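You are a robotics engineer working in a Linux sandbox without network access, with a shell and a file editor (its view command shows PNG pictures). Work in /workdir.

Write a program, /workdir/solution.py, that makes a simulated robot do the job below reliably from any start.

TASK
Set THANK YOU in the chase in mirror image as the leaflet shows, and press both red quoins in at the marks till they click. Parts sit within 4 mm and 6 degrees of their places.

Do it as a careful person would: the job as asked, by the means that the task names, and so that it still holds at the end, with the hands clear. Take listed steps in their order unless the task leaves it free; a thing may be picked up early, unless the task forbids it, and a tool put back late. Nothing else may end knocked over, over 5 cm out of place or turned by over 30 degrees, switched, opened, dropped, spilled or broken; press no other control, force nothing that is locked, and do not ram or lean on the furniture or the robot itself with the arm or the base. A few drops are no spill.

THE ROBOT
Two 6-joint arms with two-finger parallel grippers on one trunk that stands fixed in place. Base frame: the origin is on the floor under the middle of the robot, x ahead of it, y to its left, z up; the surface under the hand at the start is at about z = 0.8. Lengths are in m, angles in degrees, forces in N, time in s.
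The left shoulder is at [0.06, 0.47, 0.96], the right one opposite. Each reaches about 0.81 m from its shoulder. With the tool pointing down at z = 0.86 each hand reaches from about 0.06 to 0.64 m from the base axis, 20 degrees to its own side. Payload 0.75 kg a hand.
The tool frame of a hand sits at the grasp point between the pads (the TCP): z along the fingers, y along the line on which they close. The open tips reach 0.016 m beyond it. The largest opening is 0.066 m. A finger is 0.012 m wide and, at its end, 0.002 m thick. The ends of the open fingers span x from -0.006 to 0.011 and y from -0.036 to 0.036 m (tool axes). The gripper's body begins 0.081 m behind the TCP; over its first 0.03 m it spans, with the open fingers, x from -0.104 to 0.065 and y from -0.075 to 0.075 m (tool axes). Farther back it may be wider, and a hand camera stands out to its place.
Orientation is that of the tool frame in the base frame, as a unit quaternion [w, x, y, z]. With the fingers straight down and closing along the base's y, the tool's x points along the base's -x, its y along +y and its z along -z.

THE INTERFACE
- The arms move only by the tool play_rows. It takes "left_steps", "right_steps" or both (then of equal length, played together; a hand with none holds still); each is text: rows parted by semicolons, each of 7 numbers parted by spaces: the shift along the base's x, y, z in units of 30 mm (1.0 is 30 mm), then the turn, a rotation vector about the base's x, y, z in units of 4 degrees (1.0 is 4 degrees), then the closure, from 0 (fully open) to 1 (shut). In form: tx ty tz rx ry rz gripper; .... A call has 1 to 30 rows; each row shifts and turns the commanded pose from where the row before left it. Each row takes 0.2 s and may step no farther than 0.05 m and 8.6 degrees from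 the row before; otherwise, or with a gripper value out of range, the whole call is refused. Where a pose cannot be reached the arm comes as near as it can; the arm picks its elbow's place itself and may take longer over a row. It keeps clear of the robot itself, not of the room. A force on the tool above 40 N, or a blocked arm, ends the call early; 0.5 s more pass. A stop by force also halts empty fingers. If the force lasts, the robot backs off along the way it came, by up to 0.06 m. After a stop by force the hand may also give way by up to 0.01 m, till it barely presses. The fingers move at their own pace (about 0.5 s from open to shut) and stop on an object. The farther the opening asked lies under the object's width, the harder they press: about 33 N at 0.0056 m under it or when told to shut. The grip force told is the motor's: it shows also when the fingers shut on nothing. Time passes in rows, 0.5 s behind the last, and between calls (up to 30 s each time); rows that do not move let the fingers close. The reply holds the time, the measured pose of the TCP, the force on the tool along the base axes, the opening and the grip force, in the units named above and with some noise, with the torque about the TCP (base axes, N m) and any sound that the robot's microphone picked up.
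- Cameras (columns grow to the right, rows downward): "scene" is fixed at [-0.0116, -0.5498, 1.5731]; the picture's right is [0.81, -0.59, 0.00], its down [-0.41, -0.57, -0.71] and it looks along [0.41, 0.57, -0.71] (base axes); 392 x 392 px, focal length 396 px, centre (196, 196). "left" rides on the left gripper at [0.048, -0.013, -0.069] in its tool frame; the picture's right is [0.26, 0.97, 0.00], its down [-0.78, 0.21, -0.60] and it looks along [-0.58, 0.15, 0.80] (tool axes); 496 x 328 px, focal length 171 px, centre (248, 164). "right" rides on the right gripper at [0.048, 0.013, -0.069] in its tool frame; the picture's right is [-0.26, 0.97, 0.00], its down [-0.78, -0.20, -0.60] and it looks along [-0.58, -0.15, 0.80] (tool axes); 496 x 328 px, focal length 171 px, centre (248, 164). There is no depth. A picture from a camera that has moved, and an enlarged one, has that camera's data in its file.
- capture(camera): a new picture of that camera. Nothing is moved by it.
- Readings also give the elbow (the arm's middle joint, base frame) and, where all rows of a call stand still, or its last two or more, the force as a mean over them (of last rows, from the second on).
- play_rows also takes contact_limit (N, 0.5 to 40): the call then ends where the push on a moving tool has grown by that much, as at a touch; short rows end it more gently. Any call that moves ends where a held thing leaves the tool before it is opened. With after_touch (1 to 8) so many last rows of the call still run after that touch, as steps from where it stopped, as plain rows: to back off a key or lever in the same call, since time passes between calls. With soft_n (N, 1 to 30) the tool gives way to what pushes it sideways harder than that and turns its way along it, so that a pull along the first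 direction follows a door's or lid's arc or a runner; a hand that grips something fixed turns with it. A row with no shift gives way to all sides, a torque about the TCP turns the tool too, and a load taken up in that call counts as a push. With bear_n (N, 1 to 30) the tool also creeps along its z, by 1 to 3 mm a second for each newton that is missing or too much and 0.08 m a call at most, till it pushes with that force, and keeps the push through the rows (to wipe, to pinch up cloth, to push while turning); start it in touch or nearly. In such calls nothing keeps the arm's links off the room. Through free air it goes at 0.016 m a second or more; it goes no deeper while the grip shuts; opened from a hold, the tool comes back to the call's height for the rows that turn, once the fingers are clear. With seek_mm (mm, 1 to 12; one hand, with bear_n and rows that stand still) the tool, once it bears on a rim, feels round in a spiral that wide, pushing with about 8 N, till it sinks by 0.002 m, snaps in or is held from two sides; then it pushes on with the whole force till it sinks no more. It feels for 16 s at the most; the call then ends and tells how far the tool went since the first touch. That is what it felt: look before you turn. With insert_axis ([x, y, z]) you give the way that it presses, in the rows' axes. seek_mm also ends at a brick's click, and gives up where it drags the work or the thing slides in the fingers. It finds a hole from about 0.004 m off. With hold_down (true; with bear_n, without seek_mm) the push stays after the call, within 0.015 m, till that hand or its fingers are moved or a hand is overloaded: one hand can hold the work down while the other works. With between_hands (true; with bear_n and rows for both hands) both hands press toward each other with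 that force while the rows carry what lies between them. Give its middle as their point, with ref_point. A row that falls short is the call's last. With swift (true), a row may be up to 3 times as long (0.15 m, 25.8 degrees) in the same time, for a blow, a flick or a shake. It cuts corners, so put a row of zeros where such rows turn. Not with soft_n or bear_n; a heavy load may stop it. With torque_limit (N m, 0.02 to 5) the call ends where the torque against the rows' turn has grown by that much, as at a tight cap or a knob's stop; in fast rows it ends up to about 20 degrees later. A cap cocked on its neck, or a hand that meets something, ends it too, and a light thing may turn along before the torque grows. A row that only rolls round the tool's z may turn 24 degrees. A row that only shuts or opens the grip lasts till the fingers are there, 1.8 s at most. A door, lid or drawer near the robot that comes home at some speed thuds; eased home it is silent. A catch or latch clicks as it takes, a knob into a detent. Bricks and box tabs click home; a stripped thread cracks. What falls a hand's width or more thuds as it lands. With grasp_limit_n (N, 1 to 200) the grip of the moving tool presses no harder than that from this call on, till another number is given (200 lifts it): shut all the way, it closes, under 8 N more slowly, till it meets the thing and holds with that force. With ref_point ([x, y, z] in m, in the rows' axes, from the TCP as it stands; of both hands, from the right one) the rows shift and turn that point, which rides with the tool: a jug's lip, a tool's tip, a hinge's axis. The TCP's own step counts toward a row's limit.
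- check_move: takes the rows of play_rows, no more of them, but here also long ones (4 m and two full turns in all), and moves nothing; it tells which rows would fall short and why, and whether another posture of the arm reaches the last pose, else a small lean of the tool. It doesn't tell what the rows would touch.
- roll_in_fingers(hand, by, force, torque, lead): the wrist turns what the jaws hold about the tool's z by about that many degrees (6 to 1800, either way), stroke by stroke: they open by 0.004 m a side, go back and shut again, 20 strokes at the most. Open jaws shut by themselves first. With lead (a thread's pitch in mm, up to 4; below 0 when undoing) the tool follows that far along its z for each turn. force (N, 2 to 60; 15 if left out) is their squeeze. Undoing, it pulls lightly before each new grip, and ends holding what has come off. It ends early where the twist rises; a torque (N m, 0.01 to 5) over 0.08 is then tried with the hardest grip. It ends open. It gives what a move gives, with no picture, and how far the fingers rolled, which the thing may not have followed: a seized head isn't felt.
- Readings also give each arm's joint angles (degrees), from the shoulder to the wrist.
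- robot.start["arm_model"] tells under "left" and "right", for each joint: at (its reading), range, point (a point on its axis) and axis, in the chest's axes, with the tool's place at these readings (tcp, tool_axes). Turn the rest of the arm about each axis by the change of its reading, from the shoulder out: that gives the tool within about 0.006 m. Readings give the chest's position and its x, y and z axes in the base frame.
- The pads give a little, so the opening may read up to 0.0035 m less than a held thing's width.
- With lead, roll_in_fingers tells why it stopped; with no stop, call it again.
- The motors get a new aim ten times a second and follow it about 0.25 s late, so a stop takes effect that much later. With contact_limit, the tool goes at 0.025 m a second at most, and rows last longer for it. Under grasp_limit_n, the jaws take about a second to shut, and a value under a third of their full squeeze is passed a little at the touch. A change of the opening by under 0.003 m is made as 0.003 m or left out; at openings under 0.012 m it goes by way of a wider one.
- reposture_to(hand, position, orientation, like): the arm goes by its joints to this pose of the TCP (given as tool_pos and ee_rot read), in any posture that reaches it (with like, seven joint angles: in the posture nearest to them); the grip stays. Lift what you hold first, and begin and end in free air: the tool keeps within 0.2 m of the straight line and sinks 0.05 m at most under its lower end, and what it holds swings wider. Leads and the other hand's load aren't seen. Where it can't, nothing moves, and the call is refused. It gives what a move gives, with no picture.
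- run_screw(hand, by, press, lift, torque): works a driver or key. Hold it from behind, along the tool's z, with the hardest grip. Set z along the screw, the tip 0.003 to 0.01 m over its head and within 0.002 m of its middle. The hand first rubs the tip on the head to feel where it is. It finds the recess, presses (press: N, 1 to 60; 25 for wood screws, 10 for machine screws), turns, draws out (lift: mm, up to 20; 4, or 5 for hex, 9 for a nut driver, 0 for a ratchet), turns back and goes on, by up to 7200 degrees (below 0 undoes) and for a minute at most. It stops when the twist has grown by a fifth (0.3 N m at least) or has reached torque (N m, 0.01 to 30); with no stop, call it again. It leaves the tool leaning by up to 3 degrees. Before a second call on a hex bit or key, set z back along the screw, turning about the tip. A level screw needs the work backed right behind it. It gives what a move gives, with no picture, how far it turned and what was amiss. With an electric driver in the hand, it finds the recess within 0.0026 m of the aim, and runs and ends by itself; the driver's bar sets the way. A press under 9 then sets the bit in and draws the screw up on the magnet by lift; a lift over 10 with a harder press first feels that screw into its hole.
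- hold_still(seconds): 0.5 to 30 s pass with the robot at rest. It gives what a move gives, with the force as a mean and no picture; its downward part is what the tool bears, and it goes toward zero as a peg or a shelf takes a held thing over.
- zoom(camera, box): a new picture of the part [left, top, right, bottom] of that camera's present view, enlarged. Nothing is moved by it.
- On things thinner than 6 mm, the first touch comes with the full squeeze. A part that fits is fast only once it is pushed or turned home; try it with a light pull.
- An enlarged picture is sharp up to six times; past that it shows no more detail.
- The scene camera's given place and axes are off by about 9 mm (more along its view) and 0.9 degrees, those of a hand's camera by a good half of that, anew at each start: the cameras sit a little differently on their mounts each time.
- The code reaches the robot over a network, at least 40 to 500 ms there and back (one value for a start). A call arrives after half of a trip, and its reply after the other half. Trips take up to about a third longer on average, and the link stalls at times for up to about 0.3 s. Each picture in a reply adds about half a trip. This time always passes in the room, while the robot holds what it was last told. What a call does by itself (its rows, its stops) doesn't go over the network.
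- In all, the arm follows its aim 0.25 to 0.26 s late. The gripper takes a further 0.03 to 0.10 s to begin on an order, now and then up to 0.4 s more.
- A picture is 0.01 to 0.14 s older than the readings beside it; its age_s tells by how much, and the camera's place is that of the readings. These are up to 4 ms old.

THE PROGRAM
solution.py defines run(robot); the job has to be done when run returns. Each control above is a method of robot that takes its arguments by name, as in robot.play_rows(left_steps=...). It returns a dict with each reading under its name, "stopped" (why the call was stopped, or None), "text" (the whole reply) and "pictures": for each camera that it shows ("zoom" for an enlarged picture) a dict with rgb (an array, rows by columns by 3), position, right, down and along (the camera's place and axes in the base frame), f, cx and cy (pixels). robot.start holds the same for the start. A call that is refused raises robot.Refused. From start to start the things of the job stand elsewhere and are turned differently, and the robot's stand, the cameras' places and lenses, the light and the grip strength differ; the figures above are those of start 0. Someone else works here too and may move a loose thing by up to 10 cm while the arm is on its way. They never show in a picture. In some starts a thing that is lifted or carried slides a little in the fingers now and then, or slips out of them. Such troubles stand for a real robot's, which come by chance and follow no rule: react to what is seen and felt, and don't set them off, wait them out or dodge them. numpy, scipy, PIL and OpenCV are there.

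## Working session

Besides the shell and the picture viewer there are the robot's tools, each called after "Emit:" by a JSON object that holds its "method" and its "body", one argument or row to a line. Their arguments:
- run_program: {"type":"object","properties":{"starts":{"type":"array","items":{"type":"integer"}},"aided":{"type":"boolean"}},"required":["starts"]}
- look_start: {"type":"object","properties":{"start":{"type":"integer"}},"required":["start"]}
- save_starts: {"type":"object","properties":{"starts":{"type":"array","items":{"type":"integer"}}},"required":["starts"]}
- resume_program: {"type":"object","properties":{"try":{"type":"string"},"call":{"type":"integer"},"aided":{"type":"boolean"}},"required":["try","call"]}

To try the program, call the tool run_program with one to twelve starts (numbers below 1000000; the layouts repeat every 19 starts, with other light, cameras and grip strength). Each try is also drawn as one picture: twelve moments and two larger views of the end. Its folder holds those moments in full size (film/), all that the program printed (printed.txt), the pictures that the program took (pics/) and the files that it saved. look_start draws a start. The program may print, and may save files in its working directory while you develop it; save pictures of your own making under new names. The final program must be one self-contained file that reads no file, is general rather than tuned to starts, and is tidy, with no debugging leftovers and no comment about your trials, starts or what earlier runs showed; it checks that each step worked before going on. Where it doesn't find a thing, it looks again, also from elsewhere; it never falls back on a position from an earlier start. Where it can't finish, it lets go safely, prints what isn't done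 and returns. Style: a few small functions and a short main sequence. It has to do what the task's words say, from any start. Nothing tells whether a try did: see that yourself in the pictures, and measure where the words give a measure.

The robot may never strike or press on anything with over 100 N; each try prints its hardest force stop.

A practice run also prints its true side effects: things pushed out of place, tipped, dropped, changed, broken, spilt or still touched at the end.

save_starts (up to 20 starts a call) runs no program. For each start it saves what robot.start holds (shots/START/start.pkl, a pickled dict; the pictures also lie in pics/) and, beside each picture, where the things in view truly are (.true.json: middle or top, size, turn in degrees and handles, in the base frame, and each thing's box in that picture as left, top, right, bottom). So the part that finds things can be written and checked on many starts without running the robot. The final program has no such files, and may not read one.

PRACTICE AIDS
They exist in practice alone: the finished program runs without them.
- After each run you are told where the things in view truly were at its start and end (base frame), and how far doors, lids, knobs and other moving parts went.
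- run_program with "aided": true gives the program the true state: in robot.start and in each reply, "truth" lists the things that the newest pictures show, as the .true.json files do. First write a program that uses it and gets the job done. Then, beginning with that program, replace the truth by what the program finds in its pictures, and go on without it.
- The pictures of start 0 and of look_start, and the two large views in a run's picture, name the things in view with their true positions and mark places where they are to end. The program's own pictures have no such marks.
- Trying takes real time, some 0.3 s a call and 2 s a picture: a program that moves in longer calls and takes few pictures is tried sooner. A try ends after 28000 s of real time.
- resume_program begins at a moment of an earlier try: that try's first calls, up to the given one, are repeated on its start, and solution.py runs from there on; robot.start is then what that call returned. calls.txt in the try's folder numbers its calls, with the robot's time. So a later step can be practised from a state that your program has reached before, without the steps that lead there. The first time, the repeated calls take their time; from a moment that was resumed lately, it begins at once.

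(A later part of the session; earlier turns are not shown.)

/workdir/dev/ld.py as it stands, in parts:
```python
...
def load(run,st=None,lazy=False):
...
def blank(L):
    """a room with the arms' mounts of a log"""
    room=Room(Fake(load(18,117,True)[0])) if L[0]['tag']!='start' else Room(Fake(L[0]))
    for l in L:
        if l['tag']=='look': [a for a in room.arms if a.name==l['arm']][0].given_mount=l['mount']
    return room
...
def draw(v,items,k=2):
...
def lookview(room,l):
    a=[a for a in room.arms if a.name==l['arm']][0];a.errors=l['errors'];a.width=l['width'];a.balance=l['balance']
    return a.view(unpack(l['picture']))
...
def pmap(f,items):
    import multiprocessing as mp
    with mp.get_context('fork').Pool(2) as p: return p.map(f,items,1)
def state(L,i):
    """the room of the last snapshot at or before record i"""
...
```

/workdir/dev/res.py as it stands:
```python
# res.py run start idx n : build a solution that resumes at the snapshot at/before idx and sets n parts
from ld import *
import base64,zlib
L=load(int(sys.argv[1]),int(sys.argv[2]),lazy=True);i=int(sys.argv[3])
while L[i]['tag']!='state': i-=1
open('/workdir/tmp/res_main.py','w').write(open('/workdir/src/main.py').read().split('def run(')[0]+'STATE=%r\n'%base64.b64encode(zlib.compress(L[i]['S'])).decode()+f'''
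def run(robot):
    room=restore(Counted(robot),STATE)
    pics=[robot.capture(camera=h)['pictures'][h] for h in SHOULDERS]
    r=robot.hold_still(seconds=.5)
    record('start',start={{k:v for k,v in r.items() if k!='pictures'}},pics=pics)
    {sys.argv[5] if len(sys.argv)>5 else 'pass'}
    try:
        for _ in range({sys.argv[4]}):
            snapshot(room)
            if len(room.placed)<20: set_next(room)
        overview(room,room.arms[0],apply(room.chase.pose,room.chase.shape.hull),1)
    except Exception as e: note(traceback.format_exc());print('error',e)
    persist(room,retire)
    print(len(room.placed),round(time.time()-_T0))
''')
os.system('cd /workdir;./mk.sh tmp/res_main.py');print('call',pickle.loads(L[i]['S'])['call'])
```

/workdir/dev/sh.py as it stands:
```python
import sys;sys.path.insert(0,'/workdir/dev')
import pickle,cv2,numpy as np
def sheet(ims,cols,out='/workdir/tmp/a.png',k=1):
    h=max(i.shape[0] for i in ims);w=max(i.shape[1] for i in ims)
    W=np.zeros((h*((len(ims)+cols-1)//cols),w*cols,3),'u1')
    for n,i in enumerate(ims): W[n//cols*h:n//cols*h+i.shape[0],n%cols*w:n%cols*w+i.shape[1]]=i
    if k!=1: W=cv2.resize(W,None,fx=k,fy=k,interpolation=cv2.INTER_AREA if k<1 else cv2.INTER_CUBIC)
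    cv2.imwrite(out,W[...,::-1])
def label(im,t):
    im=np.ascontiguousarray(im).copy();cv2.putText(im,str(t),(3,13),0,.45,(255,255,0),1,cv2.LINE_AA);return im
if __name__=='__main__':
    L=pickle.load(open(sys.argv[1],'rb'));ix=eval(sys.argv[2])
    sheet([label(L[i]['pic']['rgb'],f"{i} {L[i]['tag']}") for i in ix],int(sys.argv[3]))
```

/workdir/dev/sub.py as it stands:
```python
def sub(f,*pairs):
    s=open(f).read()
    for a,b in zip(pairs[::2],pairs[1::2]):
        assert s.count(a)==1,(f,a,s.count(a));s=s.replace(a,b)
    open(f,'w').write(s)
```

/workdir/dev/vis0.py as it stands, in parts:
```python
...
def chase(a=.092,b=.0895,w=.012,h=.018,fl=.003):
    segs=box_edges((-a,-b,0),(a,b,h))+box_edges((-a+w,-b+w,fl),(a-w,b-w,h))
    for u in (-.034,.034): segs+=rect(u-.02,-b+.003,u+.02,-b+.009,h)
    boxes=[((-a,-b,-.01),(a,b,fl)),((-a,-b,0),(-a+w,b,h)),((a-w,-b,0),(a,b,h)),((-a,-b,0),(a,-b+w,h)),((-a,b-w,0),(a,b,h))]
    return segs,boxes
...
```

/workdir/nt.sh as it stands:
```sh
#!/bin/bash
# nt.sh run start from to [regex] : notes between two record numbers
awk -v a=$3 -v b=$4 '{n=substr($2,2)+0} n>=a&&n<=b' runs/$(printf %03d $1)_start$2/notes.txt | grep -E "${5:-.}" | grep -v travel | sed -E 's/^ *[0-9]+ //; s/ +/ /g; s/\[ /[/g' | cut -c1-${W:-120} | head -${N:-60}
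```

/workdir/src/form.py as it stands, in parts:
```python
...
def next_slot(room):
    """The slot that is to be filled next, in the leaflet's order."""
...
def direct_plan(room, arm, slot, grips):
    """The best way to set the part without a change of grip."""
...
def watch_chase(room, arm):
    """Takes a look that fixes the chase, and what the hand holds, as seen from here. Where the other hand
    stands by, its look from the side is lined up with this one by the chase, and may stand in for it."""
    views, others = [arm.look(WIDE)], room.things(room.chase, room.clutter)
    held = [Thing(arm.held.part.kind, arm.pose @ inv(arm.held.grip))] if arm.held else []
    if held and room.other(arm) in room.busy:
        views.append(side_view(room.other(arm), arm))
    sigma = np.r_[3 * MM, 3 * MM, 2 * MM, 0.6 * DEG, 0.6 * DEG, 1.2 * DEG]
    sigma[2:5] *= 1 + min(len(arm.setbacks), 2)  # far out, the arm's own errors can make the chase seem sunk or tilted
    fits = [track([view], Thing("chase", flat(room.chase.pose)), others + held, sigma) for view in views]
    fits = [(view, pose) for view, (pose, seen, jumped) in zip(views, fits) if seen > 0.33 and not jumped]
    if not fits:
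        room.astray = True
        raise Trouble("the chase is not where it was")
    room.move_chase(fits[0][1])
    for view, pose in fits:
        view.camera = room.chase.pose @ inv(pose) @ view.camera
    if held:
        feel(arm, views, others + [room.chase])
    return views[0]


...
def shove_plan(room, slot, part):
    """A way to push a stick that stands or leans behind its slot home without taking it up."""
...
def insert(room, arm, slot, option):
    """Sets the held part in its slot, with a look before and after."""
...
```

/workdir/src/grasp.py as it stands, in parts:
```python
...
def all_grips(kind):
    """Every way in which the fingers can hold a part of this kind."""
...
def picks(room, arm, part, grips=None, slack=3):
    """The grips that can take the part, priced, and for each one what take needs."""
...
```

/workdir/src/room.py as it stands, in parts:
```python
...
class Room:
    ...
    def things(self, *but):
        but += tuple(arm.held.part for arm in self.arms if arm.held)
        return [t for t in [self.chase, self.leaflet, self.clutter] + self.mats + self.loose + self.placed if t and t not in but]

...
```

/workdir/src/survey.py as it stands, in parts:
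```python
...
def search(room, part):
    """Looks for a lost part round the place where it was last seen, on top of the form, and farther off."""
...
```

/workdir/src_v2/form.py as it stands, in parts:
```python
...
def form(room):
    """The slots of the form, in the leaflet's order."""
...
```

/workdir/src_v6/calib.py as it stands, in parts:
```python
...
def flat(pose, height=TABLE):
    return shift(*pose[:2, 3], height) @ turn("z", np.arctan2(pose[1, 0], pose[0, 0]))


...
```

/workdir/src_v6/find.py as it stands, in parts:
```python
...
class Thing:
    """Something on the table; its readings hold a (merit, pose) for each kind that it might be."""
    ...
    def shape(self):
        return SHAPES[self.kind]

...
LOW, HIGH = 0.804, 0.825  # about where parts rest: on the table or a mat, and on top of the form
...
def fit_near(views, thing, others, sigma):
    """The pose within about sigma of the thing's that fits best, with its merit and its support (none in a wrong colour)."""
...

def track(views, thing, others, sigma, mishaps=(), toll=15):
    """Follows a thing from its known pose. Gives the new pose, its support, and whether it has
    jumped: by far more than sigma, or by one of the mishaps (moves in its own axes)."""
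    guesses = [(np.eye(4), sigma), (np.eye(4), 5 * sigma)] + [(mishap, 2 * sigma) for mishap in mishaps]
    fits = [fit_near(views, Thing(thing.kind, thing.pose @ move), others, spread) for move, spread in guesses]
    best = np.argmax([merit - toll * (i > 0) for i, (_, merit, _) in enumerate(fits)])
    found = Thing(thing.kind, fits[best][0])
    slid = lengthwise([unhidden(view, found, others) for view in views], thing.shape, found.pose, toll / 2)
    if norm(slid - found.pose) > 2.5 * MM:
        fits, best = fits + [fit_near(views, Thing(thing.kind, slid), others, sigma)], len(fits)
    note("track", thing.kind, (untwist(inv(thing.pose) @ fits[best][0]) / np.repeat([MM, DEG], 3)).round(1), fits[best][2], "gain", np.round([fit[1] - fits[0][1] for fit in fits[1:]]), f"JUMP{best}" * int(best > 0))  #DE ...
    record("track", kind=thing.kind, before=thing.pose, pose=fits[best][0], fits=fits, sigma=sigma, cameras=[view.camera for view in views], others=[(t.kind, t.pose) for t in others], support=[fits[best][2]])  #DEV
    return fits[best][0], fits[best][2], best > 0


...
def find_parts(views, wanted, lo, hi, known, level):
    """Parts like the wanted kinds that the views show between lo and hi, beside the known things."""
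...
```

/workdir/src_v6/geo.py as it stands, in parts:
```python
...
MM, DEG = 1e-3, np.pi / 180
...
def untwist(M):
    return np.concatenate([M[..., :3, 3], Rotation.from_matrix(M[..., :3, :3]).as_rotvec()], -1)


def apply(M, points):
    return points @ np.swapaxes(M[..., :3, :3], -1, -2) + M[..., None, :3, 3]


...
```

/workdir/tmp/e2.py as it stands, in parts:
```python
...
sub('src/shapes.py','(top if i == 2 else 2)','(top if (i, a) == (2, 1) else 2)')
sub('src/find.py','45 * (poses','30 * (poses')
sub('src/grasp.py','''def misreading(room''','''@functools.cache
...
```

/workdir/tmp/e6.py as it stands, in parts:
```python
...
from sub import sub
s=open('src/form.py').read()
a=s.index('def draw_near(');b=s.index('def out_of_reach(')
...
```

```bash
cd /workdir && grep -h -E "track chase.*JUMP" runs/0{3[3-9],4[0-4]}_start*/notes.txt /dev/null 2>/dev/null | wc -l; grep -E "track chase.*JUMP" runs/0{2[5-9],3[0-9],4[0-4]}_start*/notes.txt 2>/dev/null | sed -E 's#runs/##; s#/notes.txt: *[0-9]+##; s/ +/ /g' | cut -c1-120 | head -70
```

```text
33
028_start133 #818 track chase [-35.2 16.3 3.6 -0.1 4.2 1. ] 0.438 gain [20.] JUMP1
028_start135 #596 track chase [-4.7 6. 0.9 0.7 -0.1 -2.3] 0.642 gain [19.] JUMP1
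028_start135 #710 track chase [-5. 8.4 -0. 0.6 2.1 -0.8] 0.576 gain [17.] JUMP1
030_start156 #286 track chase [ 0.1 0.4 3.4 -0. -2.5 0.1] 0.722 gain [15.] JUMP1
030_start160 #422 track chase [-2.1 3.7 -6.6 -0.7 -2. 3.5] 0.518 gain [16.] JUMP1
030_start160 #456 track chase [-1. 4. -6. -1. -0.1 2.4] 0.562 gain [17.] JUMP1
030_start160 #497 track chase [-0.9 6.6 -7.4 -1.6 3.4 0.2] 0.519 gain [24.] JUMP1
030_start160 #531 track chase [-0.9 5.8 -6.2 -0.9 -0. 1.5] 0.516 gain [17.] JUMP1
034_start226 #1008 track chase [ 10.5 -0.8 -13.2 -0.6 -0.4 -0.3] 0.646 gain [18.] JUMP1
034_start226 #1185 track chase [ 5.1 12.2 -0.3 0.6 -0. -1.1] 0.560 gain [16.] JUMP1
034_start229 #804 track chase [ 5.5 -3.2 -11.8 -1.4 0.6 -0.4] 0.536 gain [20.] JUMP1
034_start229 #811 track chase [ 5.7 -7.1 -12.5 -0.2 -0.6 0.2] 0.598 gain [23.] JUMP1
034_start229 #818 track chase [ 5.8 -7.6 -12.2 -0.2 -0.5 0.2] 0.604 gain [20.] JUMP1
034_start235 #856 track chase [ 3.2 -1.9 -8.9 -0.2 -0.1 0. ] 0.596 gain [24.] JUMP1
034_start235 #863 track chase [ 4.5 -5.5 -9.3 -0.3 -0.2 0.2] 0.656 gain [28.] JUMP1
034_start235 #869 track chase [ 4.2 -6.5 -9.1 0.2 -0.7 0.3] 0.545 gain [16.] JUMP1
034_start235 #876 track chase [ 4.6 -6. -8.5 -1.4 1.5 -0.5] 0.523 gain [17.] JUMP1
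034_start235 #896 track chase [ 3.6 -3. -8.9 0. -0.7 0.2] 0.580 gain [19.] JUMP1
034_start235 #903 track chase [ 3.3 -2.4 -8.3 -2.8 -1.2 -0.9] 0.621 gain [18.] JUMP1
034_start235 #909 track chase [ 5. -5.5 -8.2 -1.5 1.5 -0.5] 0.542 gain [19.] JUMP1
034_start235 #916 track chase [ 5. -5.9 -9. -1.5 1.4 -0.5] 0.527 gain [24.] JUMP1
034_start235 #1015 track chase [ 4.7 -2.9 -10.4 -0.7 -0.2 0. ] 0.637 gain [23.] JUMP1
034_start235 #1022 track chase [ 6.7 -5.9 -11.2 -0.1 -0.1 -0.1] 0.612 gain [20.] JUMP1
034_start235 #1029 track chase [ 7.8 -6.1 -11.5 -0.7 0.7 -0.4] 0.520 gain [18.] JUMP1
035_start241 #768 track chase [ 3.8 -2.6 -11.5 0.1 0.1 0.3] 0.571 gain [15.] JUMP1
037_start251 #291 track chase [-14.8 4.4 -12.7 2.5 -2.8 -2.4] 0.410 gain [25.] JUMP1
044_start327 #576 track chase [-12.9 10.9 0.1 1.7 -2.3 3.9] 0.607 gain [45.] JUMP1
044_start327 #577 track chase [-15.6 6.8 -3.7 0.6 -1.4 4.6] 0.565 gain [56.] JUMP1
044_start327 #605 track chase [-4.5 11.5 1.3 -0. 1.5 -0.7] 0.477 gain [27.] JUMP1
044_start327 #606 track chase [-10.1 8.2 -3.3 -1. -0.2 1.5] 0.558 gain [16.] JUMP1
044_start327 #823 track chase [ 1.3 -0.5 -6.3 -3.1 -1.6 -0.4] 0.498 gain [20.] JUMP1
044_start327 #833 track chase [-0.2 -0.7 -7.8 -1.7 -1.2 -0. ] 0.506 gain [23.] JUMP1
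044_start327 #843 track chase [ 0.8 -0.6 -5.8 -2.4 -0.5 -0.3] 0.525 gain [21.] JUMP1
044_start327 #853 track chase [ 0.7 -0.3 -5.9 -1.9 -0.6 -0.5] 0.500 gain [21.] JUMP1
044_start327 #863 track chase [-2.3 -1.2 -6.8 -2.4 0.9 -0.1] 0.505 gain [20.] JUMP1
044_start327 #873 track chase [ 0.5 -0.7 -5.9 -3.1 -1.3 -0.1] 0.489 gain [21.] JUMP1
044_start327 #883 track chase [ 0.6 -0.7 -5.1 -2.5 -0.7 -0.2] 0.526 gain [24.] JUMP1
044_start327 #893 track chase [-1.4 -0.9 -4.9 -2.9 -0.5 -0.4] 0.492 gain [21.] JUMP1
044_start327 #903 track chase [ 0.5 -0.9 -5.2 -2.8 -0.4 -0.5] 0.503 gain [22.] JUMP1
044_start327 #941 track chase [-6.4 -3.6 -7.6 -1. 4.5 0.2] 0.523 gain [17.] JUMP1
044_start327 #1016 track chase [ -1.7 2. -12.4 0.3 0. -0.1] 0.530 gain [18.] JUMP1
```

```bash
cd /workdir && N=200 ./nt.sh 44 324 780 1000 'state|TROUBLE|clasp|=====|placed|plan|nudged|ADOPT|gather' | head -70; grep -c . runs/044_start324/calls.txt
```

```text
#783 plan blue right insert (0.091)
#807 TROUBLE the FALSE 3
#817 placed blue [-0.7 -0.5 -0.3 1. 0.1 0.5] 0.700 
#826 placed blue [-0.9 -0.8 -0. 0.5 -0.1 0.2] 0.688 
#826 TROUBLE the blue part does not stand as it should
#826 plan blue left insert (2.703 3.209)
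#832 clasp blue 1.500 [-1.5 0.2 -4.5 -20.3 -0.7 0.2]
#833 TROUBLE the fingers missed the blue part
#843 gather missing () unsure ()
#843 gather missing () unsure ()
#843 gather missing () unsure ()
#843 gather missing () unsure ()
#843 TROUBLE there is no way to bring a blue part to its place
#853 gather missing () unsure ()
#853 gather missing () unsure ()
#853 gather missing () unsure ()
#853 gather missing () unsure ()
#853 TROUBLE there is no way to bring a blue part to its place
#863 gather missing () unsure ()
#863 gather missing () unsure ()
#863 gather missing () unsure ()
#863 gather missing () unsure ()
#863 TROUBLE there is no way to bring a blue part to its place
#873 gather missing () unsure ()
#873 gather missing () unsure ()
#873 gather missing () unsure ()
#873 gather missing () unsure ()
#873 TROUBLE there is no way to bring a blue part to its place
#883 gather missing () unsure ()
#883 gather missing () unsure ()
#883 gather missing () unsure ()
#883 gather missing () unsure ()
#883 TROUBLE there is no way to bring a blue part to its place
#893 gather missing () unsure ()
#893 gather missing () unsure ()
#893 gather missing () unsure ()
#893 gather missing () unsure ()
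#893 TROUBLE there is no way to bring a blue part to its place
#903 gather missing () unsure ()
#903 gather missing () unsure ()
#903 gather missing () unsure ()
#903 gather missing () unsure ()
#903 TROUBLE there is no way to bring a blue part to its place
#913 gather missing () unsure ()
#913 gather missing () unsure ()
#913 gather missing () unsure ()
#913 gather missing () unsure ()
#913 TROUBLE there is no way to bring a blue part to its place
#923 gather missing () unsure ()
#923 gather missing () unsure ()
#923 gather missing () unsure ()
#923 gather missing () unsure ()
#923 TROUBLE there is no way to bring a blue part to its place
#933 gather missing () unsure ()
#933 gather missing () unsure ()
#933 gather missing () unsure ()
#933 gather missing () unsure ()
#933 TROUBLE there is no way to bring a blue part to its place
#943 gather missing () unsure ()
#943 gather missing () unsure ()
#943 gather missing () unsure ()
#943 gather missing () unsure ()
#943 TROUBLE there is no way to bring a blue part to its place
#953 gather missing () unsure ()
#953 gather missing () unsure ()
#953 gather missing () unsure ()
#953 gather missing () unsure ()
#953 TROUBLE there is no way to bring a blue part to its place
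#963 gather missing () unsure ()
#963 gather missing () unsure ()
805
```

```bash
cd /workdir && python3 - <<'E'
import sys;sys.path.insert(0,'dev')
from sub import sub
sub('src/find.py','def track(views, thing, others, sigma, mishaps=(), toll=15):','def track(views, thing, others, sigma, mishaps=(), far=5, toll=15):',
 'jumped: by far more than sigma, or','jumped: by about far times sigma, or',
 '(np.eye(4), 5 * sigma)]','(np.eye(4), far * sigma)]')
sub('src/form.py',"""    sigma[2:5] *= 1 + min(len(arm.setbacks), 2)  # far out, the arm's own errors can make the chase seem sunk or tilted
    fits = [track([view], Thing("chase", flat(room.chase.pose)), others + held, sigma) for view in views]
""","""    far, toll = np.array([5, 5, 1, 1, 1, 5]), 15 + 5 * min(len(arm.setbacks), 3)  # it can only slide; doubt weighs less after setbacks
    fits = [track([view], Thing("chase", flat(room.chase.pose)), others + held, sigma, (), far, toll) for view in views]
""")
E
grep -n "toll" src/*.py | cut -c1-120
cat > dev/t_45.py <<'E'
from ld import *
import re
jobs=[]
for f in sorted(glob.glob('/workdir/runs/0[34]*_start*/notes.txt')):
    for l in open(f):
        m=re.search(r'#(\d+) track chase.*JUMP',l)
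        if m and os.path.exists(f[:-9]+'log.pkl'): jobs.append((f[:-10],int(m[1])))
C={}
def a(job):
    d,i=job
    if d not in C: C.clear();L=load(d,lazy=True);C[d]=L,blank(L)
    L,room=C[d];t=L[i];assert t['tag']=='track' and t['kind']=='chase'
    j=i
    while not(L[j]['tag']=='look' and np.allclose(lookview(room,L[j]).camera,t['cameras'][0],atol=2e-3)):
        j-=1
        if j<i-6: return d[-12:],i,'no view'
    v=lookview(room,L[j]);out=[]
    s=np.r_[3*MM,3*MM,2*MM,.6*DEG,.6*DEG,1.2*DEG];th=Thing('chase',t['before']);o=[Thing(*o) for o in t['others']]
    f=[fit_near([v],th,o,s*k) for k in (1,np.array([5,5,1,1,1,5]),5)]
    return d[-12:],i,' | '.join('%s %.2f %+.0f'%(' '.join('%.0f'%x for x in untwist(inv(t['before'])@p)/np.repeat([MM,DEG],3)),sp,m-f[0][1]) for p,m,sp in f)
for r in pmap(a,jobs): print(*r)
E
cd dev && time python3 t_45.py
```

```text
src/find.py:107:def lengthwise(views, shape, pose, toll=0):
src/find.py:111:    return poses[np.argmax(merit(views, shape, poses, MM) - toll * (abs(steps) > 2))]
src/find.py:160:def track(views, thing, others, sigma, mishaps=(), far=5, toll=15):
src/find.py:165:    best = np.argmax([merit - toll * (i > 0) for i, (_, merit, _) in enumerate(fits)])
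src/find.py:167:    slid = lengthwise([unhidden(view, found, others) for view in views], thing.shape, found.pose, toll /
src/form.py:165:    plans, toll = [direct_plan(room, arm, slot, grips) for arm, _, grips in choices], max(room.detours -
src/form.py:169:            if min(plan.price for plan in plans) > grips.prices.min() + extra + toll:
src/form.py:171:                plans[i] = min(plans[i], plan._replace(price=plan.price + toll), key=lambda plan: plan.p
src/form.py:172:    i = np.argmin([plan.price for plan in plans] + [2 * LIMIT + toll])
src/form.py:199:    far, toll = np.array([5, 5, 1, 1, 1, 5]), 15 + 5 * min(len(arm.setbacks), 3)  # it can only slide; d
src/form.py:200:    fits = [track([view], Thing("chase", flat(room.chase.pose)), others + held, sigma, (), far, toll) fo
030_start156 286 -0 0 -0 0 0 0 0.62 +0 | -0 0 -0 0 -0 0 0.62 +0 | 0 0 3 0 -3 0 0.72 +15
030_start160 422 -5 6 -0 0 0 2 0.59 +0 | -5 6 0 0 -0 3 0.59 +12 | -7 3 -8 -2 -0 3 0.58 +8
030_start160 456 -4 6 -0 0 0 2 0.57 +0 | -4 6 -0 0 -0 2 0.58 +9 | -6 4 -8 -2 -0 2 0.57 +12
030_start160 497 -6 9 -0 1 0 2 0.60 +0 | -6 9 -0 0 -0 2 0.61 +14 | -2 8 -4 0 -3 3 0.48 +7
030_start160 531 -1 6 -6 -1 -0 2 0.51 +0 | -4 8 0 0 -0 1 0.59 +7 | -3 5 -8 -2 -0 1 0.53 +16
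034_start226 1008 -0 0 0 -0 0 0 0.64 +0 | 0 0 -0 -0 0 0 0.62 -0 | 1 0 0 -0 1 -0 0.62 +1
034_start226 1185 4 8 2 -0 0 -1 0.47 +0 | 5 12 -1 0 -0 -1 0.51 +15 | 5 12 -1 -0 -0 -1 0.51 +15
034_start229 804 0 0 -0 0 0 0 0.62 +0 | 0 0 -0 0 0 0 0.62 -0 | 6 -3 -10 -1 3 -1 0.58 +23
034_start229 811 0 -3 0 -0 0 0 0.64 +0 | 1 -3 -0 0 0 0 0.63 +1 | 6 -7 -13 -0 -0 0 0.64 +28
034_start229 818 0 -3 0 -0 0 0 0.67 +0 | 1 -4 -0 0 0 0 0.67 +2 | 6 -8 -12 0 -0 0 0.66 +26
034_start235 856 3 -2 -8 -0 0 0 0.62 +0 | 0 -9 -2 -0 -0 0 0.47 +0 | 4 -2 -10 -1 1 -0 0.53 +17
034_start235 863 1 -2 0 0 0 0 0.57 +0 | 1 -15 -1 -0 -0 0 0.48 +6 | 6 -7 -12 -0 -0 0 0.65 +26
034_start235 869 1 -3 1 0 0 0 0.55 +0 | 1 -19 -1 -0 -0 0 0.46 +4 | 5 -7 -9 0 -0 0 0.61 +24
034_start235 876 1 -3 0 0 0 0 0.58 +0 | 2 -16 -1 -0 0 -1 0.38 +2 | 4 -7 -9 0 -0 0 0.62 +20
034_start235 896 -0 -0 0 0 0 0 0.58 +0 | 0 -15 -1 -0 -0 0 0.47 +3 | 4 -4 -11 1 -1 0 0.55 +18
034_start235 903 0 -2 -0 0 0 0 0.57 +0 | 1 -14 -1 -0 -0 0 0.48 +4 | 4 -6 -11 1 -2 1 0.56 +17
034_start235 909 1 -3 0 0 0 0 0.55 +0 | 1 -18 -0 -0 -0 0 0.49 +8 | 5 -6 -9 -0 -0 0 0.64 +24
034_start235 916 1 -3 -0 -0 -0 0 0.51 +0 | 1 -17 1 -0 -0 0 0.48 +10 | 7 -8 -13 1 -0 -0 0.58 +24
034_start235 1015 0 0 -0 0 0 0 0.59 +0 | 0 -15 0 -0 -0 0 0.48 +2 | 8 -5 -17 -0 -0 0 0.50 +15
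034_start235 1022 2 -2 0 0 0 0 0.65 +0 | 2 -18 -0 -0 -0 -0 0.50 +2 | 7 -6 -11 0 -0 -0 0.65 +22
034_start235 1029 1 -2 1 0 -0 -0 0.64 +0 | 2 -2 -0 0 0 -0 0.65 +2 | 7 -6 -11 0 -0 -0 0.65 +18
035_start241 768 -0 -0 -2 -0 0 0 0.43 +0 | -1 -14 -0 -0 0 0 0.53 +0 | 2 -6 -7 -0 -0 0 0.55 +10
037_start251 291 -0 -0 -0 0 0 -0 0.37 +0 | -21 0 -0 0 -0 -2 0.34 +10 | -15 6 -16 -1 0 1 0.33 +18
044_start327 576 3 13 1 1 0 2 0.54 +0 | -11 11 -0 1 0 3 0.63 +43 | -11 11 -1 1 0 3 0.63 +44
044_start327 577 -8 6 -4 0 1 1 0.38 +0 | -12 10 -2 0 -0 3 0.46 +50 | -13 13 2 1 -1 4 0.45 +51
044_start327 605 -4 -7 -4 -0 -0 1 0.35 +0 | -9 10 1 0 -0 1 0.46 +25 | -8 11 2 -0 2 1 0.53 +31
044_start327 606 -9 7 -2 0 0 1 0.49 +0 | -9 10 -1 -0 -0 1 0.51 +17 | -11 7 -4 -1 -0 2 0.51 +17
044_start327 823 1 1 -1 -0 -0 -0 0.48 +0 | 4 0 -1 -0 -0 -0 0.47 +0 | -0 -0 -7 -1 -1 0 0.50 +19
044_start327 833 0 0 -0 0 -0 -0 0.47 +0 | -1 0 -0 0 0 -0 0.51 -1 | -1 -0 -5 -2 -2 -0 0.50 +22
044_start327 843 1 0 -0 -0 -0 -0 0.53 +0 | 1 0 -0 -0 -0 -0 0.53 +0 | 1 -1 -6 -2 -0 -0 0.52 +20
044_start327 853 1 0 -0 -0 -0 -0 0.49 +0 | 0 0 -1 -0 -0 -0 0.49 +4 | 1 -0 -6 -2 -0 -0 0.50 +22
044_start327 863 -0 -0 -1 0 0 -0 0.53 +0 | 0 -0 -0 -0 -0 -0 0.54 -1 | 1 -1 -7 -2 -2 -0 0.53 +19
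044_start327 873 0 0 -0 -0 -0 -0 0.48 +0 | 0 0 -0 -0 -0 -0 0.48 +0 | -0 -0 -5 -2 -0 -0 0.49 +21
044_start327 883 0 0 -0 0 -0 -0 0.53 +0 | -4 -2 0 0 -0 3 0.40 +0 | 0 -1 -5 -3 -0 -0 0.52 +23
044_start327 893 -0 -0 -0 -0 -0 -0 0.52 +0 | 0 0 -0 -0 -0 -0 0.53 +0 | 1 -0 -4 -1 -3 -0 0.51 +18
044_start327 903 0 0 -0 -0 -0 -0 0.52 +0 | 0 0 -0 -0 -0 -0 0.52 -0 | 1 -0 -3 -2 -1 -0 0.51 +18
044_start327 941 -3 -2 -7 -1 1 0 0.51 +0 | -0 -0 -2 0 0 -0 0.45 -3 | -1 -12 -1 0 2 -0 0.45 -1
044_start327 1016 -1 0 -3 -0 -0 -0 0.51 +0 | -0 0 -0 -0 -0 -0 0.58 +1 | -2 1 -10 -0 1 -0 0.55 +19
real	0m5.417s
user	0m9.169s
sys	0m0.763s
```

```bash
cd /workdir && cat src/arm.py | sed -n 1,171p; python3 - <<'E'
import sys;sys.path.insert(0,'dev')
from ld import *
L=load(44,324,lazy=True)
print([(i,L[i]['tag'],L[i]['call']) for i in range(830,846)])
print([(i,L[i]['call']) for i in range(700,846) if L[i]['tag']=='state'])
E
```

```text
from find import *  #DEVIMPORT


# ---------------------------------------------------------------- the arms

SHOULDERS = {"left": np.array([0.06, 0.47, 0.96]), "right": np.array([0.06, -0.47, 0.96])}
UPPER, BEND, FOREARM, HAND = np.hypot(0.06, 0.3), np.arctan2(0.06, 0.3), 0.3, 0.2
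SLACK = np.array([0.12, 0.9, 0.35, 0.13, 0.15, 0.18]) * DEG  # how far friction holds each joint behind its aim
STIFFNESS = np.array([1.2, 4.6, 4.4, 0.95, 1.8, 0.6]) / DEG  # N m a radian
BULGES = np.array([(-104, 0, -120), (65, 0, -70), (0, 75, -80), (0, -75, -80), (0, 0, -200)]) * MM  # of the hand
OPEN, TIP = 66 * MM, np.array([3.5, 0, 16]) * MM
FINGER = [(16, -1.4, 8.4, 2), (1, -6.7, 11.4, 8.8), (-14, -12, 14.4, 15.5), (-39, -19, 19, 26), (-55, -22, 27, 30)]  # z, x, x, y
WIDE, NEAR = [0, 0, 496, 328], [93, 0, 403, 205]  # boxes of a hand camera's picture


def forward(q, shoulder):
    q = np.moveaxis(q, -1, 0)
    return (shift(*shoulder) @ turn("z", q[0]) @ turn("y", q[1]) @ shift(0.06, 0, 0.3) @ turn("y", q[2]) @ shift(z=FOREARM)
            @ turn("z", q[3]) @ turn("y", q[4]) @ turn("z", q[5]) @ shift(z=HAND))


def backward(M, shoulder):
    """Joint angles for tool poses; a pose out of reach gives a straight elbow."""
    x, y, z = np.moveaxis(M[..., :3, 3] - HAND * M[..., :3, 2] - shoulder, -1, 0)
    waist = np.arctan2(y, x)
    elbow = np.arccos(np.clip((x * x + y * y + z * z - UPPER ** 2 - FOREARM ** 2) / (2 * UPPER * FOREARM), -1, 1))
    pitch = np.arctan2(np.hypot(x, y), z) - np.arctan2(FOREARM * np.sin(elbow), UPPER + FOREARM * np.cos(elbow))
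    W = turn("y", -pitch - elbow) @ turn("z", -waist) @ M
    return np.stack([waist, pitch - BEND, elbow + BEND, np.arctan2(W[..., 1, 2], W[..., 0, 2]),
                     np.arccos(np.clip(W[..., 2, 2], -1, 1)), np.arctan2(W[..., 2, 1], -W[..., 2, 0])], -1)


def sag(q):
    """How far gravity holds each joint off its aim."""
    forearm = turn("y", q[1] + q[2]) @ turn("z", q[3])
    hand = (forearm @ turn("y", q[4]))[:3, 2]
    return DEG * np.array([0, -1.2 * np.sin(q[1]) - 0.43 * forearm[0, 2], -0.44 * forearm[0, 2] - 0.58 * hand[0],
                           0.4 * np.cross(forearm[:3, 2], hand)[2], 0.22 * np.cross(forearm[:3, 1], hand)[2], 0])


def camera_of(picture):
    axes = np.array([picture["right"], picture["down"], picture["along"]]).T
    return frame(Rotation.from_matrix(axes).as_matrix(), picture["position"])


class Arm:
    """One arm with its hand and camera. Poses given to it and by it are true ones, as far as it is calibrated."""

    def __init__(self, robot, name):
        self.robot, self.name, self.shoulder = robot, name, SHOULDERS[name]
        self.errors = np.zeros(12)  # of the joints' readings and of the camera's mount
        self.moves, self.balance, self.opening, self.held = 0, np.zeros(3), OPEN, None
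        self.snapped, self.setbacks = False, []  # whether a snap was heard; poses at which things went wrong
        self.aim = self.read(robot.start)
        self.given_mount = inv(self.aim) @ camera_of(robot.start["pictures"][name])

    def call(self, control, **arguments):
        reply = getattr(self.robot, control)(**arguments)
        heard(reply)  #DEV
        self.snapped |= "snap" in reply["text"]
        return reply

    def read(self, reply):
        w, x, y, z = reply[self.name + "_ee_rot"]
        tool = frame(Rotation.from_quat([x, y, z, w]).as_matrix(), reply[self.name + "_tool_pos"])
        self.q, self.width = backward(tool, self.shoulder), reply[self.name + "_width"]
        return tool

    @property
    def pose(self):
        return forward(self.q + self.errors[:6], self.shoulder)

    @property
    def mount(self):
        return self.given_mount @ twist(self.errors[6:])

    def joints(self, poses):
        return backward(poses, self.shoulder) - self.errors[:6]

    def strain(self, poses):
        """0 for an easy pose, 1 at the limit of what the arm can reach."""
        q = np.moveaxis(self.joints(poses), -1, 0) / DEG
        off_trunk = (apply(poses, BULGES) - (0, 9, 0.83)).max(-1).min(-1)
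        limits = [(0.19 - off_trunk) / 0.025, (abs(q[0]) - 70) / 30, (q[1] - 50) / 17, (-q[1] - 15) / 20, (65 - q[2]) / 26,
                  (q[2] - 125) / 20, (abs(q[3]) - 60) / 50, (q[4] - 105) / 16, (35 - q[4]) / 20, (abs(q[5]) - 150) / 17]
        return np.max(limits, 0).clip(0)

    def raised(self, pose, height):
        """The pose lifted to that height, and drawn toward the shoulder as far as reach demands."""
        inward = (self.shoulder - pose[:3, 3]) * (1, 1, 0)
        options = frame(p=np.linspace(0, 0.2, 41)[:, None] * inward + (0, 0, max(height - pose[2, 3], 0))) @ pose
        return options[np.argmin(self.strain(options).clip(1) + np.linspace(0, 0.1, 41))]

    def play(self, aims):
        """Sends the joints through the aims; tells whether all of it ran."""
        rows, ok = [], True
        for pose in forward(np.array(aims), self.shoulder):
            move, spin = pose[:3, 3] - self.aim[:3, 3], untwist(pose @ inv(self.aim))[3:] / DEG
            count = int(max(norm(move) / 0.049, norm(spin) / 8.5)) + 1
            row = [*move / count / 0.03, *spin / count / 4, np.clip(1 - self.opening / OPEN, 0, 1)]
            rows, self.aim = rows + [" ".join(f"{x:.6f}" for x in row)] * count, pose
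        while rows and ok:
            reply = self.call("play_rows", **{self.name + "_steps": ";".join(rows[:30])})
            rows, tool = rows[30:], self.read(reply)
            ok = not reply["stopped"] and "out of reach" not in reply["text"]
        if not ok:
            self.aim, self.moves = tool, 0
        return ok

    def move(self, *poses, pace=0.04, touch=False):
        """Goes through the poses at pace (m a row), leading each joint by its sag and friction."""
        aims, q = [], self.q
        for pose in poses:
            step = self.joints(pose) - q
            length = max(norm(pose[:3, 3] - forward(q + self.errors[:6], self.shoulder)[:3, 3]),
                         0.3 * norm(untwist(inv(forward(q + self.errors[:6], self.shoulder)) @ pose)[3:]), 0.2 * abs(step).max())
            count, lead = int(length / pace) + 2, SLACK * np.sign(step) * (abs(step) > 0.03 * DEG)
            shares = np.minimum(np.arange(1, count + 1) / (count - 0.7), 1)
            aims += [q + 0.7 * lead] * (pace < 0.02) + [q + lead + share * step for share in shares]
            q = q + step
        ok = self.play([aim + sag(aim) for aim in aims + [aims[-1], q]])
        record("move", arm=self.name, goal=q, q=self.q, aim=q + sag(q), touch=touch, step=step, rows=len(aims))  #DEV
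        if ok and not touch:  # the rows are relative: learn where the command truly stands
            self.moves += 1
            miss = np.clip(self.q - q, *np.array([-DEG, DEG]) * max(4 / self.moves, 1)) * (lead != 0)
            self.aim = forward(q + sag(q) + miss * max(1 / self.moves, 0.3), self.shoulder)
            error = untwist(inv(poses[-1]) @ self.pose)
            return norm(error[:3]) < 0.02 and norm(error[3:]) < 4 * DEG
        return ok

    def bear(self, point, forces):
        """Pushes down at a point with one force after the other, till a snap is heard, and lets up; tells whether the point stood firm."""
        q, tip = self.q, inv(self.pose) @ (*point, 1)
        levers = ((forward(q + 1e-4 * np.eye(6), self.shoulder) - forward(q, self.shoulder)) @ tip)[:, 2] / 1e-4
        for force in forces:
            ran = self.play([q + sag(q) - force * levers / STIFFNESS] * 4)
            firm = (abs(self.pose @ tip - (*point, 1))[:3] < np.array([5, 5, 9]) * MM).all()
            note("force", force, (self.pose @ tip - (*point, 1))[:3] / MM)  #DEV
            if self.snapped or not (ran and firm):
                break
        note("bear", force, self.snapped, (forward(self.q, self.shoulder) - forward(q, self.shoulder))[:3] @ tip / MM)  #DEV
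        self.play([self.q + sag(self.q)] * 2)
        return firm

    def grip(self, opening):
        self.opening = opening
        self.play([backward(self.aim, self.shoulder)])

    def picture(self, box=NEAR):
        if box is WIDE:
            reply = self.call("capture", camera=self.name)
            record("truth", truth=reply.get("truth"))  #DEV
            return reply["pictures"][self.name]
        return self.call("zoom", camera=self.name, box=box)["pictures"]["zoom"]

    def angles(self, picture):
        return backward(camera_of(picture) @ inv(self.given_mount), self.shoulder)

    def view(self, picture, margin=2 * MM):
        """The picture with its true camera, and with the fingers masked."""
        view = View(picture, forward(self.angles(picture) + self.errors[:6], self.shoulder) @ self.mount, None, self.balance)
        for side, pair in itertools.product((-1, 1), zip(FINGER, FINGER[1:] + [(-75, -22, 27, 30)])):
            points = np.concatenate([corners((a, 0.1 * (16 - z), z), (b, y, z)) for z, a, b, y in pair]) * MM + (0, self.width / 2, 0)
            points = (points * (1, side, 1))[:, None] + corners([-margin] * 3, [margin] * 3)
            view.mask(apply(inv(self.mount), points.reshape(-1, 3)))
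        return view

    def look(self, box=NEAR):
        picture = self.picture(box)
        record("look", arm=self.name, picture=picture, errors=self.errors, mount=self.given_mount, width=self.width, balance=self.balance)  #DEV
        return self.view(picture, 1.2 * MM)
[(830, 'track', 518), (831, 'move', 519), (832, 'move', 522), (833, 'move', 523), (834, 'look', 524), (835, 'move', 525), (836, 'look', 526), (837, 'move', 527), (838, 'look', 528), (839, 'move', 529), (840, 'look', 530), (841, 'move', 532), (842, 'look', 533), (843, 'move', 534), (844, 'look', 535), (845, 'move', 536)]
[(705, 447), (772, 484)]
```

```bash
cd /workdir && sed -n 519,526p runs/044_start324/calls.txt | cut -c1-150; cd dev && python3 res.py 44 324 843 3 'for a in room.arms: a.aim=a.read(r);a.moves=0;a.opening=a.width;a.setbacks=[]
    room.busy=set(room.arms);room.close_up();b=[p for p in room.loose if p.kind=="blue"][0];b.pose=room.chase.pose@next_slot(room).pose;room.lose(b);room.drawn=True'
```

```text
519 1313.4 s play_rows
520 1314.5 s play_rows
521 1315.5 s play_rows
522 1318.4 s play_rows
523 1320.3 s play_rows
524 1320.5 s zoom
525 1324.1 s play_rows
526 1324.3 s zoom
call 484
```

Emit:
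{"method": "resume_program", "body": {
  "try": "044_start324",
  "call": 523
}}

```text
start 324: the program ran to its end; ended at 2059 s after 338 calls; force stops 0; side effects: none; picture: runs/045_start324/film.png
truly, at the start (base frame, m): printing chase middle [0.507, 0.004, 0.809], turned -87.0 degrees; letter t block middle [0.587, 0.295, 0.82], turned -91.0 degrees; letter h block middle [0.511, 0.458, 0.82], turned -155.0 degrees; letter a block middle [0.421, 0.171, 0.818], turned 104.0 degrees; letter n block middle [0.537, 0.203, 0.82], turned 160.0 degrees; letter k block middle [0.431, 0.312, 0.82], turned -104.0 degrees; heart block middle [0.487, 0.199, 0.82], turned -84.0 degrees; letter y block middle [0.646, 0.182, 0.816], turned -163.0 degrees; letter o block middle [0.555, 0.141, 0.817], turned 19.0 degrees; letter u block middle [0.539, 0.368, 0.82], turned 26.0 degrees; heart block middle [0.422, 0.242, 0.818], turned 64.0 degrees; long side stick middle [0.53, -0.13, 0.817], turned 0.0 degrees; long side stick middle [0.53, -0.33, 0.817], turned 0.0 degrees; diamond border middle [0.53, -0.21, 0.82], turned 0.0 degrees; diamond border middle [0.463, -0.426, 0.82], turned 27.0 degrees; pale spacer stick middle [0.472, -0.182, 0.817], turned 179.0 degrees
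truly, at the end (base frame, m): printing chase middle [0.48, 0.007, 0.809], turned -86.0 degrees; letter t block middle [0.521, -0.044, 0.82], turned -86.0 degrees; letter h block middle [0.519, -0.018, 0.82], turned -86.0 degrees; letter a block middle [0.518, 0.009, 0.82], turned -86.0 degrees; letter n block middle [0.516, 0.036, 0.82], turned 94.0 degrees; letter k block middle [0.514, 0.063, 0.82], turned -86.0 degrees; heart block middle [0.477, -0.047, 0.82], turned -86.0 degrees; letter y block middle [0.475, -0.02, 0.82], turned -86.0 degrees; letter o block middle [0.474, 0.008, 0.82], turned -86.0 degrees; letter u block middle [0.472, 0.034, 0.82], turned -86.0 degrees; heart block middle [0.47, 0.06, 0.82], turned -86.0 degrees; long side stick middle [0.475, 0.08, 0.817], turned 4.0 degrees; long side stick middle [0.485, -0.066, 0.817], turned -176.0 degrees; diamond border middle [0.44, 0.005, 0.82], turned 94.0 degrees; diamond border middle [0.551, 0.011, 0.82], turned -86.0 degrees; pale spacer stick middle [0.54, 0.011, 0.817], turned -86.0 degrees
Trying again: there is no way to bring a blue part to its place.
Trying again: there is no way to bring a blue part to its place.
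Trying again: there is no way to bring a blue part to its place.
Trying again: there is no way to bring a blue part to its place.
Trying again: there is no way to bring a blue part to its place.
Trying again: there is no way to bring a blue part to its place.
Trying again: there is no way to bring a blue part to its place.
Trying again: there is no way to bring a blue part to its place.
Trying again: there is no way to bring a blue part to its place.
Trying again: there is no way to bring a blue part to its place.
Trying again: there is no way to bring a blue part to its place.
Trying again: there is no way to bring a blue part to its place.
Trying again: there is no way to bring a blue part to its place.
Trying again: there is no way to bring a blue part to its place.
Trying again: there is no way to bring a blue part to its place.
Trying again: there is no way to bring a blue part to its place.
Trying again: there is no way to bring a blue part to its place.
Trying again: there is no way to bring a blue part to its place.
Trying again: there is no way to bring a blue part to its place.
Trying again: there is no way to bring a blue part to its place.
Trying again: there is no way to bring a blue part to its place.
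Trying again: there is no way to bring a blue part to its place.
Trying again: there is no way to bring a blue part to its place.
Trying again: there is no way to bring a blue part to its place.
Trying again: there is no way to bring a blue part to its place.
Trying again: there is no way to bring a blue part to its place.
Trying again: there is no way to bring a blue part to its place.
Trying again: there is no way to bring a blue part to its place.
Trying again: there is no way to bring a blue part to its place.
Trying again: there is no way to bring a blue part to its place.
Trying again: there is no way to bring a blue part to its place.
error no blue part got to its place
17 1748
```

```bash
cd /workdir/dev && cat > t_46.py <<'E'
from ld import *
L=load(45,324,lazy=True);room=state(L,5);room.astray=False;room.detours=0;room.unchecked=None;room.drawn=True
room.busy=set(room.arms)
for a in room.arms: a.held=None
idx=[i for i,l in enumerate(L) if l['tag']=='look'][:5];print(idx)
views=[lookview(room,L[i]) for i in idx]
b=room.lost[0];c=room.chase.pose[:2,3]
f=find_parts(views,['blue'],c-.12,c+.12,[t for t in room.things() if t.kind not in('mat','clutter')],LOW)
p=f[0];room.loose.append(p);slot=next_slot(room)
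pose=inv(room.chase.pose@slot.pose)@p.pose
print(pose, (apply(pose,p.shape.hull)*1e3).round(1), p.shape.size)
pl=shove_plan(room,slot,p);print(pl.price)
sheet([draw(v,[(p.shape,p.pose),(room.chase.shape,room.chase.pose,(255,0,0))],1.5) for v in views[:4]],'/workdir/tmp/a.png',2)
pickle.dump(p.pose,open('/workdir/tmp/blue.pkl','wb'))
E
python3 t_46.py; grep -n "def sheet" -A6 sh.py
```

```text
[4, 6, 8, 10, 12]
[[ 1.00  0.02  0.00 -0.00]
 [-0.01  0.67 -0.75 -0.01]
 [-0.01  0.75  0.67  0.00]
 [ 0.00  0.00  0.00  1.00]] [[-67.50  -9.00  -0.80]
 [-67.50 -22.40  11.20]
 [-67.30  -0.30   8.90]
 [-67.30 -13.80  20.90]
 [ 64.50 -10.40  -2.50]
 [ 64.50 -23.80   9.50]
 [ 64.70  -1.70   7.20]
 [ 64.70 -15.10  19.20]] [ 0.13  0.01  0.02]
0.010291843699522553
3:def sheet(ims,cols,out='/workdir/tmp/a.png',k=1):
4-    h=max(i.shape[0] for i in ims);w=max(i.shape[1] for i in ims)
5-    W=np.zeros((h*((len(ims)+cols-1)//cols),w*cols,3),'u1')
6-    for n,i in enumerate(ims): W[n//cols*h:n//cols*h+i.shape[0],n%cols*w:n%cols*w+i.shape[1]]=i
7-    if k!=1: W=cv2.resize(W,None,fx=k,fy=k,interpolation=cv2.INTER_AREA if k<1 else cv2.INTER_CUBIC)
8-    cv2.imwrite(out,W[...,::-1])
9-def label(im,t):Traceback (most recent call last):
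  File "/workdir/dev/t_46.py", line 13, in <module>
    sheet([draw(v,[(p.shape,p.pose),(room.chase.shape,room.chase.pose,(255,0,0))],1.5) for v in views[:4]],'/workdir/tmp/a.png',2)
    ~~~~~^^^^^^^^^^^^^^^^^^^^^^^^^^^^^^^^^^^^^^^^^^^^^^^^^^^^^^^^^^^^^^^^^^^^^^^^^^^^^^^^^^^^^^^^^^^^^^^^^^^^^^^^^^^^^^^^^^^^^^^^^
  File "/workdir/dev/sh.py", line 5, in sheet
    W=np.zeros((h*((len(ims)+cols-1)//cols),w*cols,3),'u1')
                    ~~~~~~~~^~~~~
TypeError: unsupported operand type(s) for +: 'int' and 'str'
```

```bash
cd /workdir/dev && sed -i "s#,'/workdir/tmp/a.png',2)#,2)#" t_46.py && cat >> t_46.py <<'E'
ch=[c for arm in room.arms for c in [(arm,p,*picks(room,arm,p))] if c[3]]
print([(c[0].name,len(c[3]),c[2].prices.min()) for c in ch])
for arm,_,g,_ in ch:
    print(arm.name,direct_plan(room,arm,slot,g).price,[f(room,arm,p,slot,g).price for f in (resting_plan,passing_plan,turning_plan)])
print([direct_plan(room,arm,slot,all_grips('blue')).price for arm in room.arms])
E
python3 t_46.py | tail -5
```

```text
 [ 64.70  -1.70   7.20]
 [ 64.70 -15.10  19.20]] [ 0.13  0.01  0.02]
0.010291843699522553
[]
[np.float64(0.1345728258609005), np.float64(0.0845955863291841)]
```

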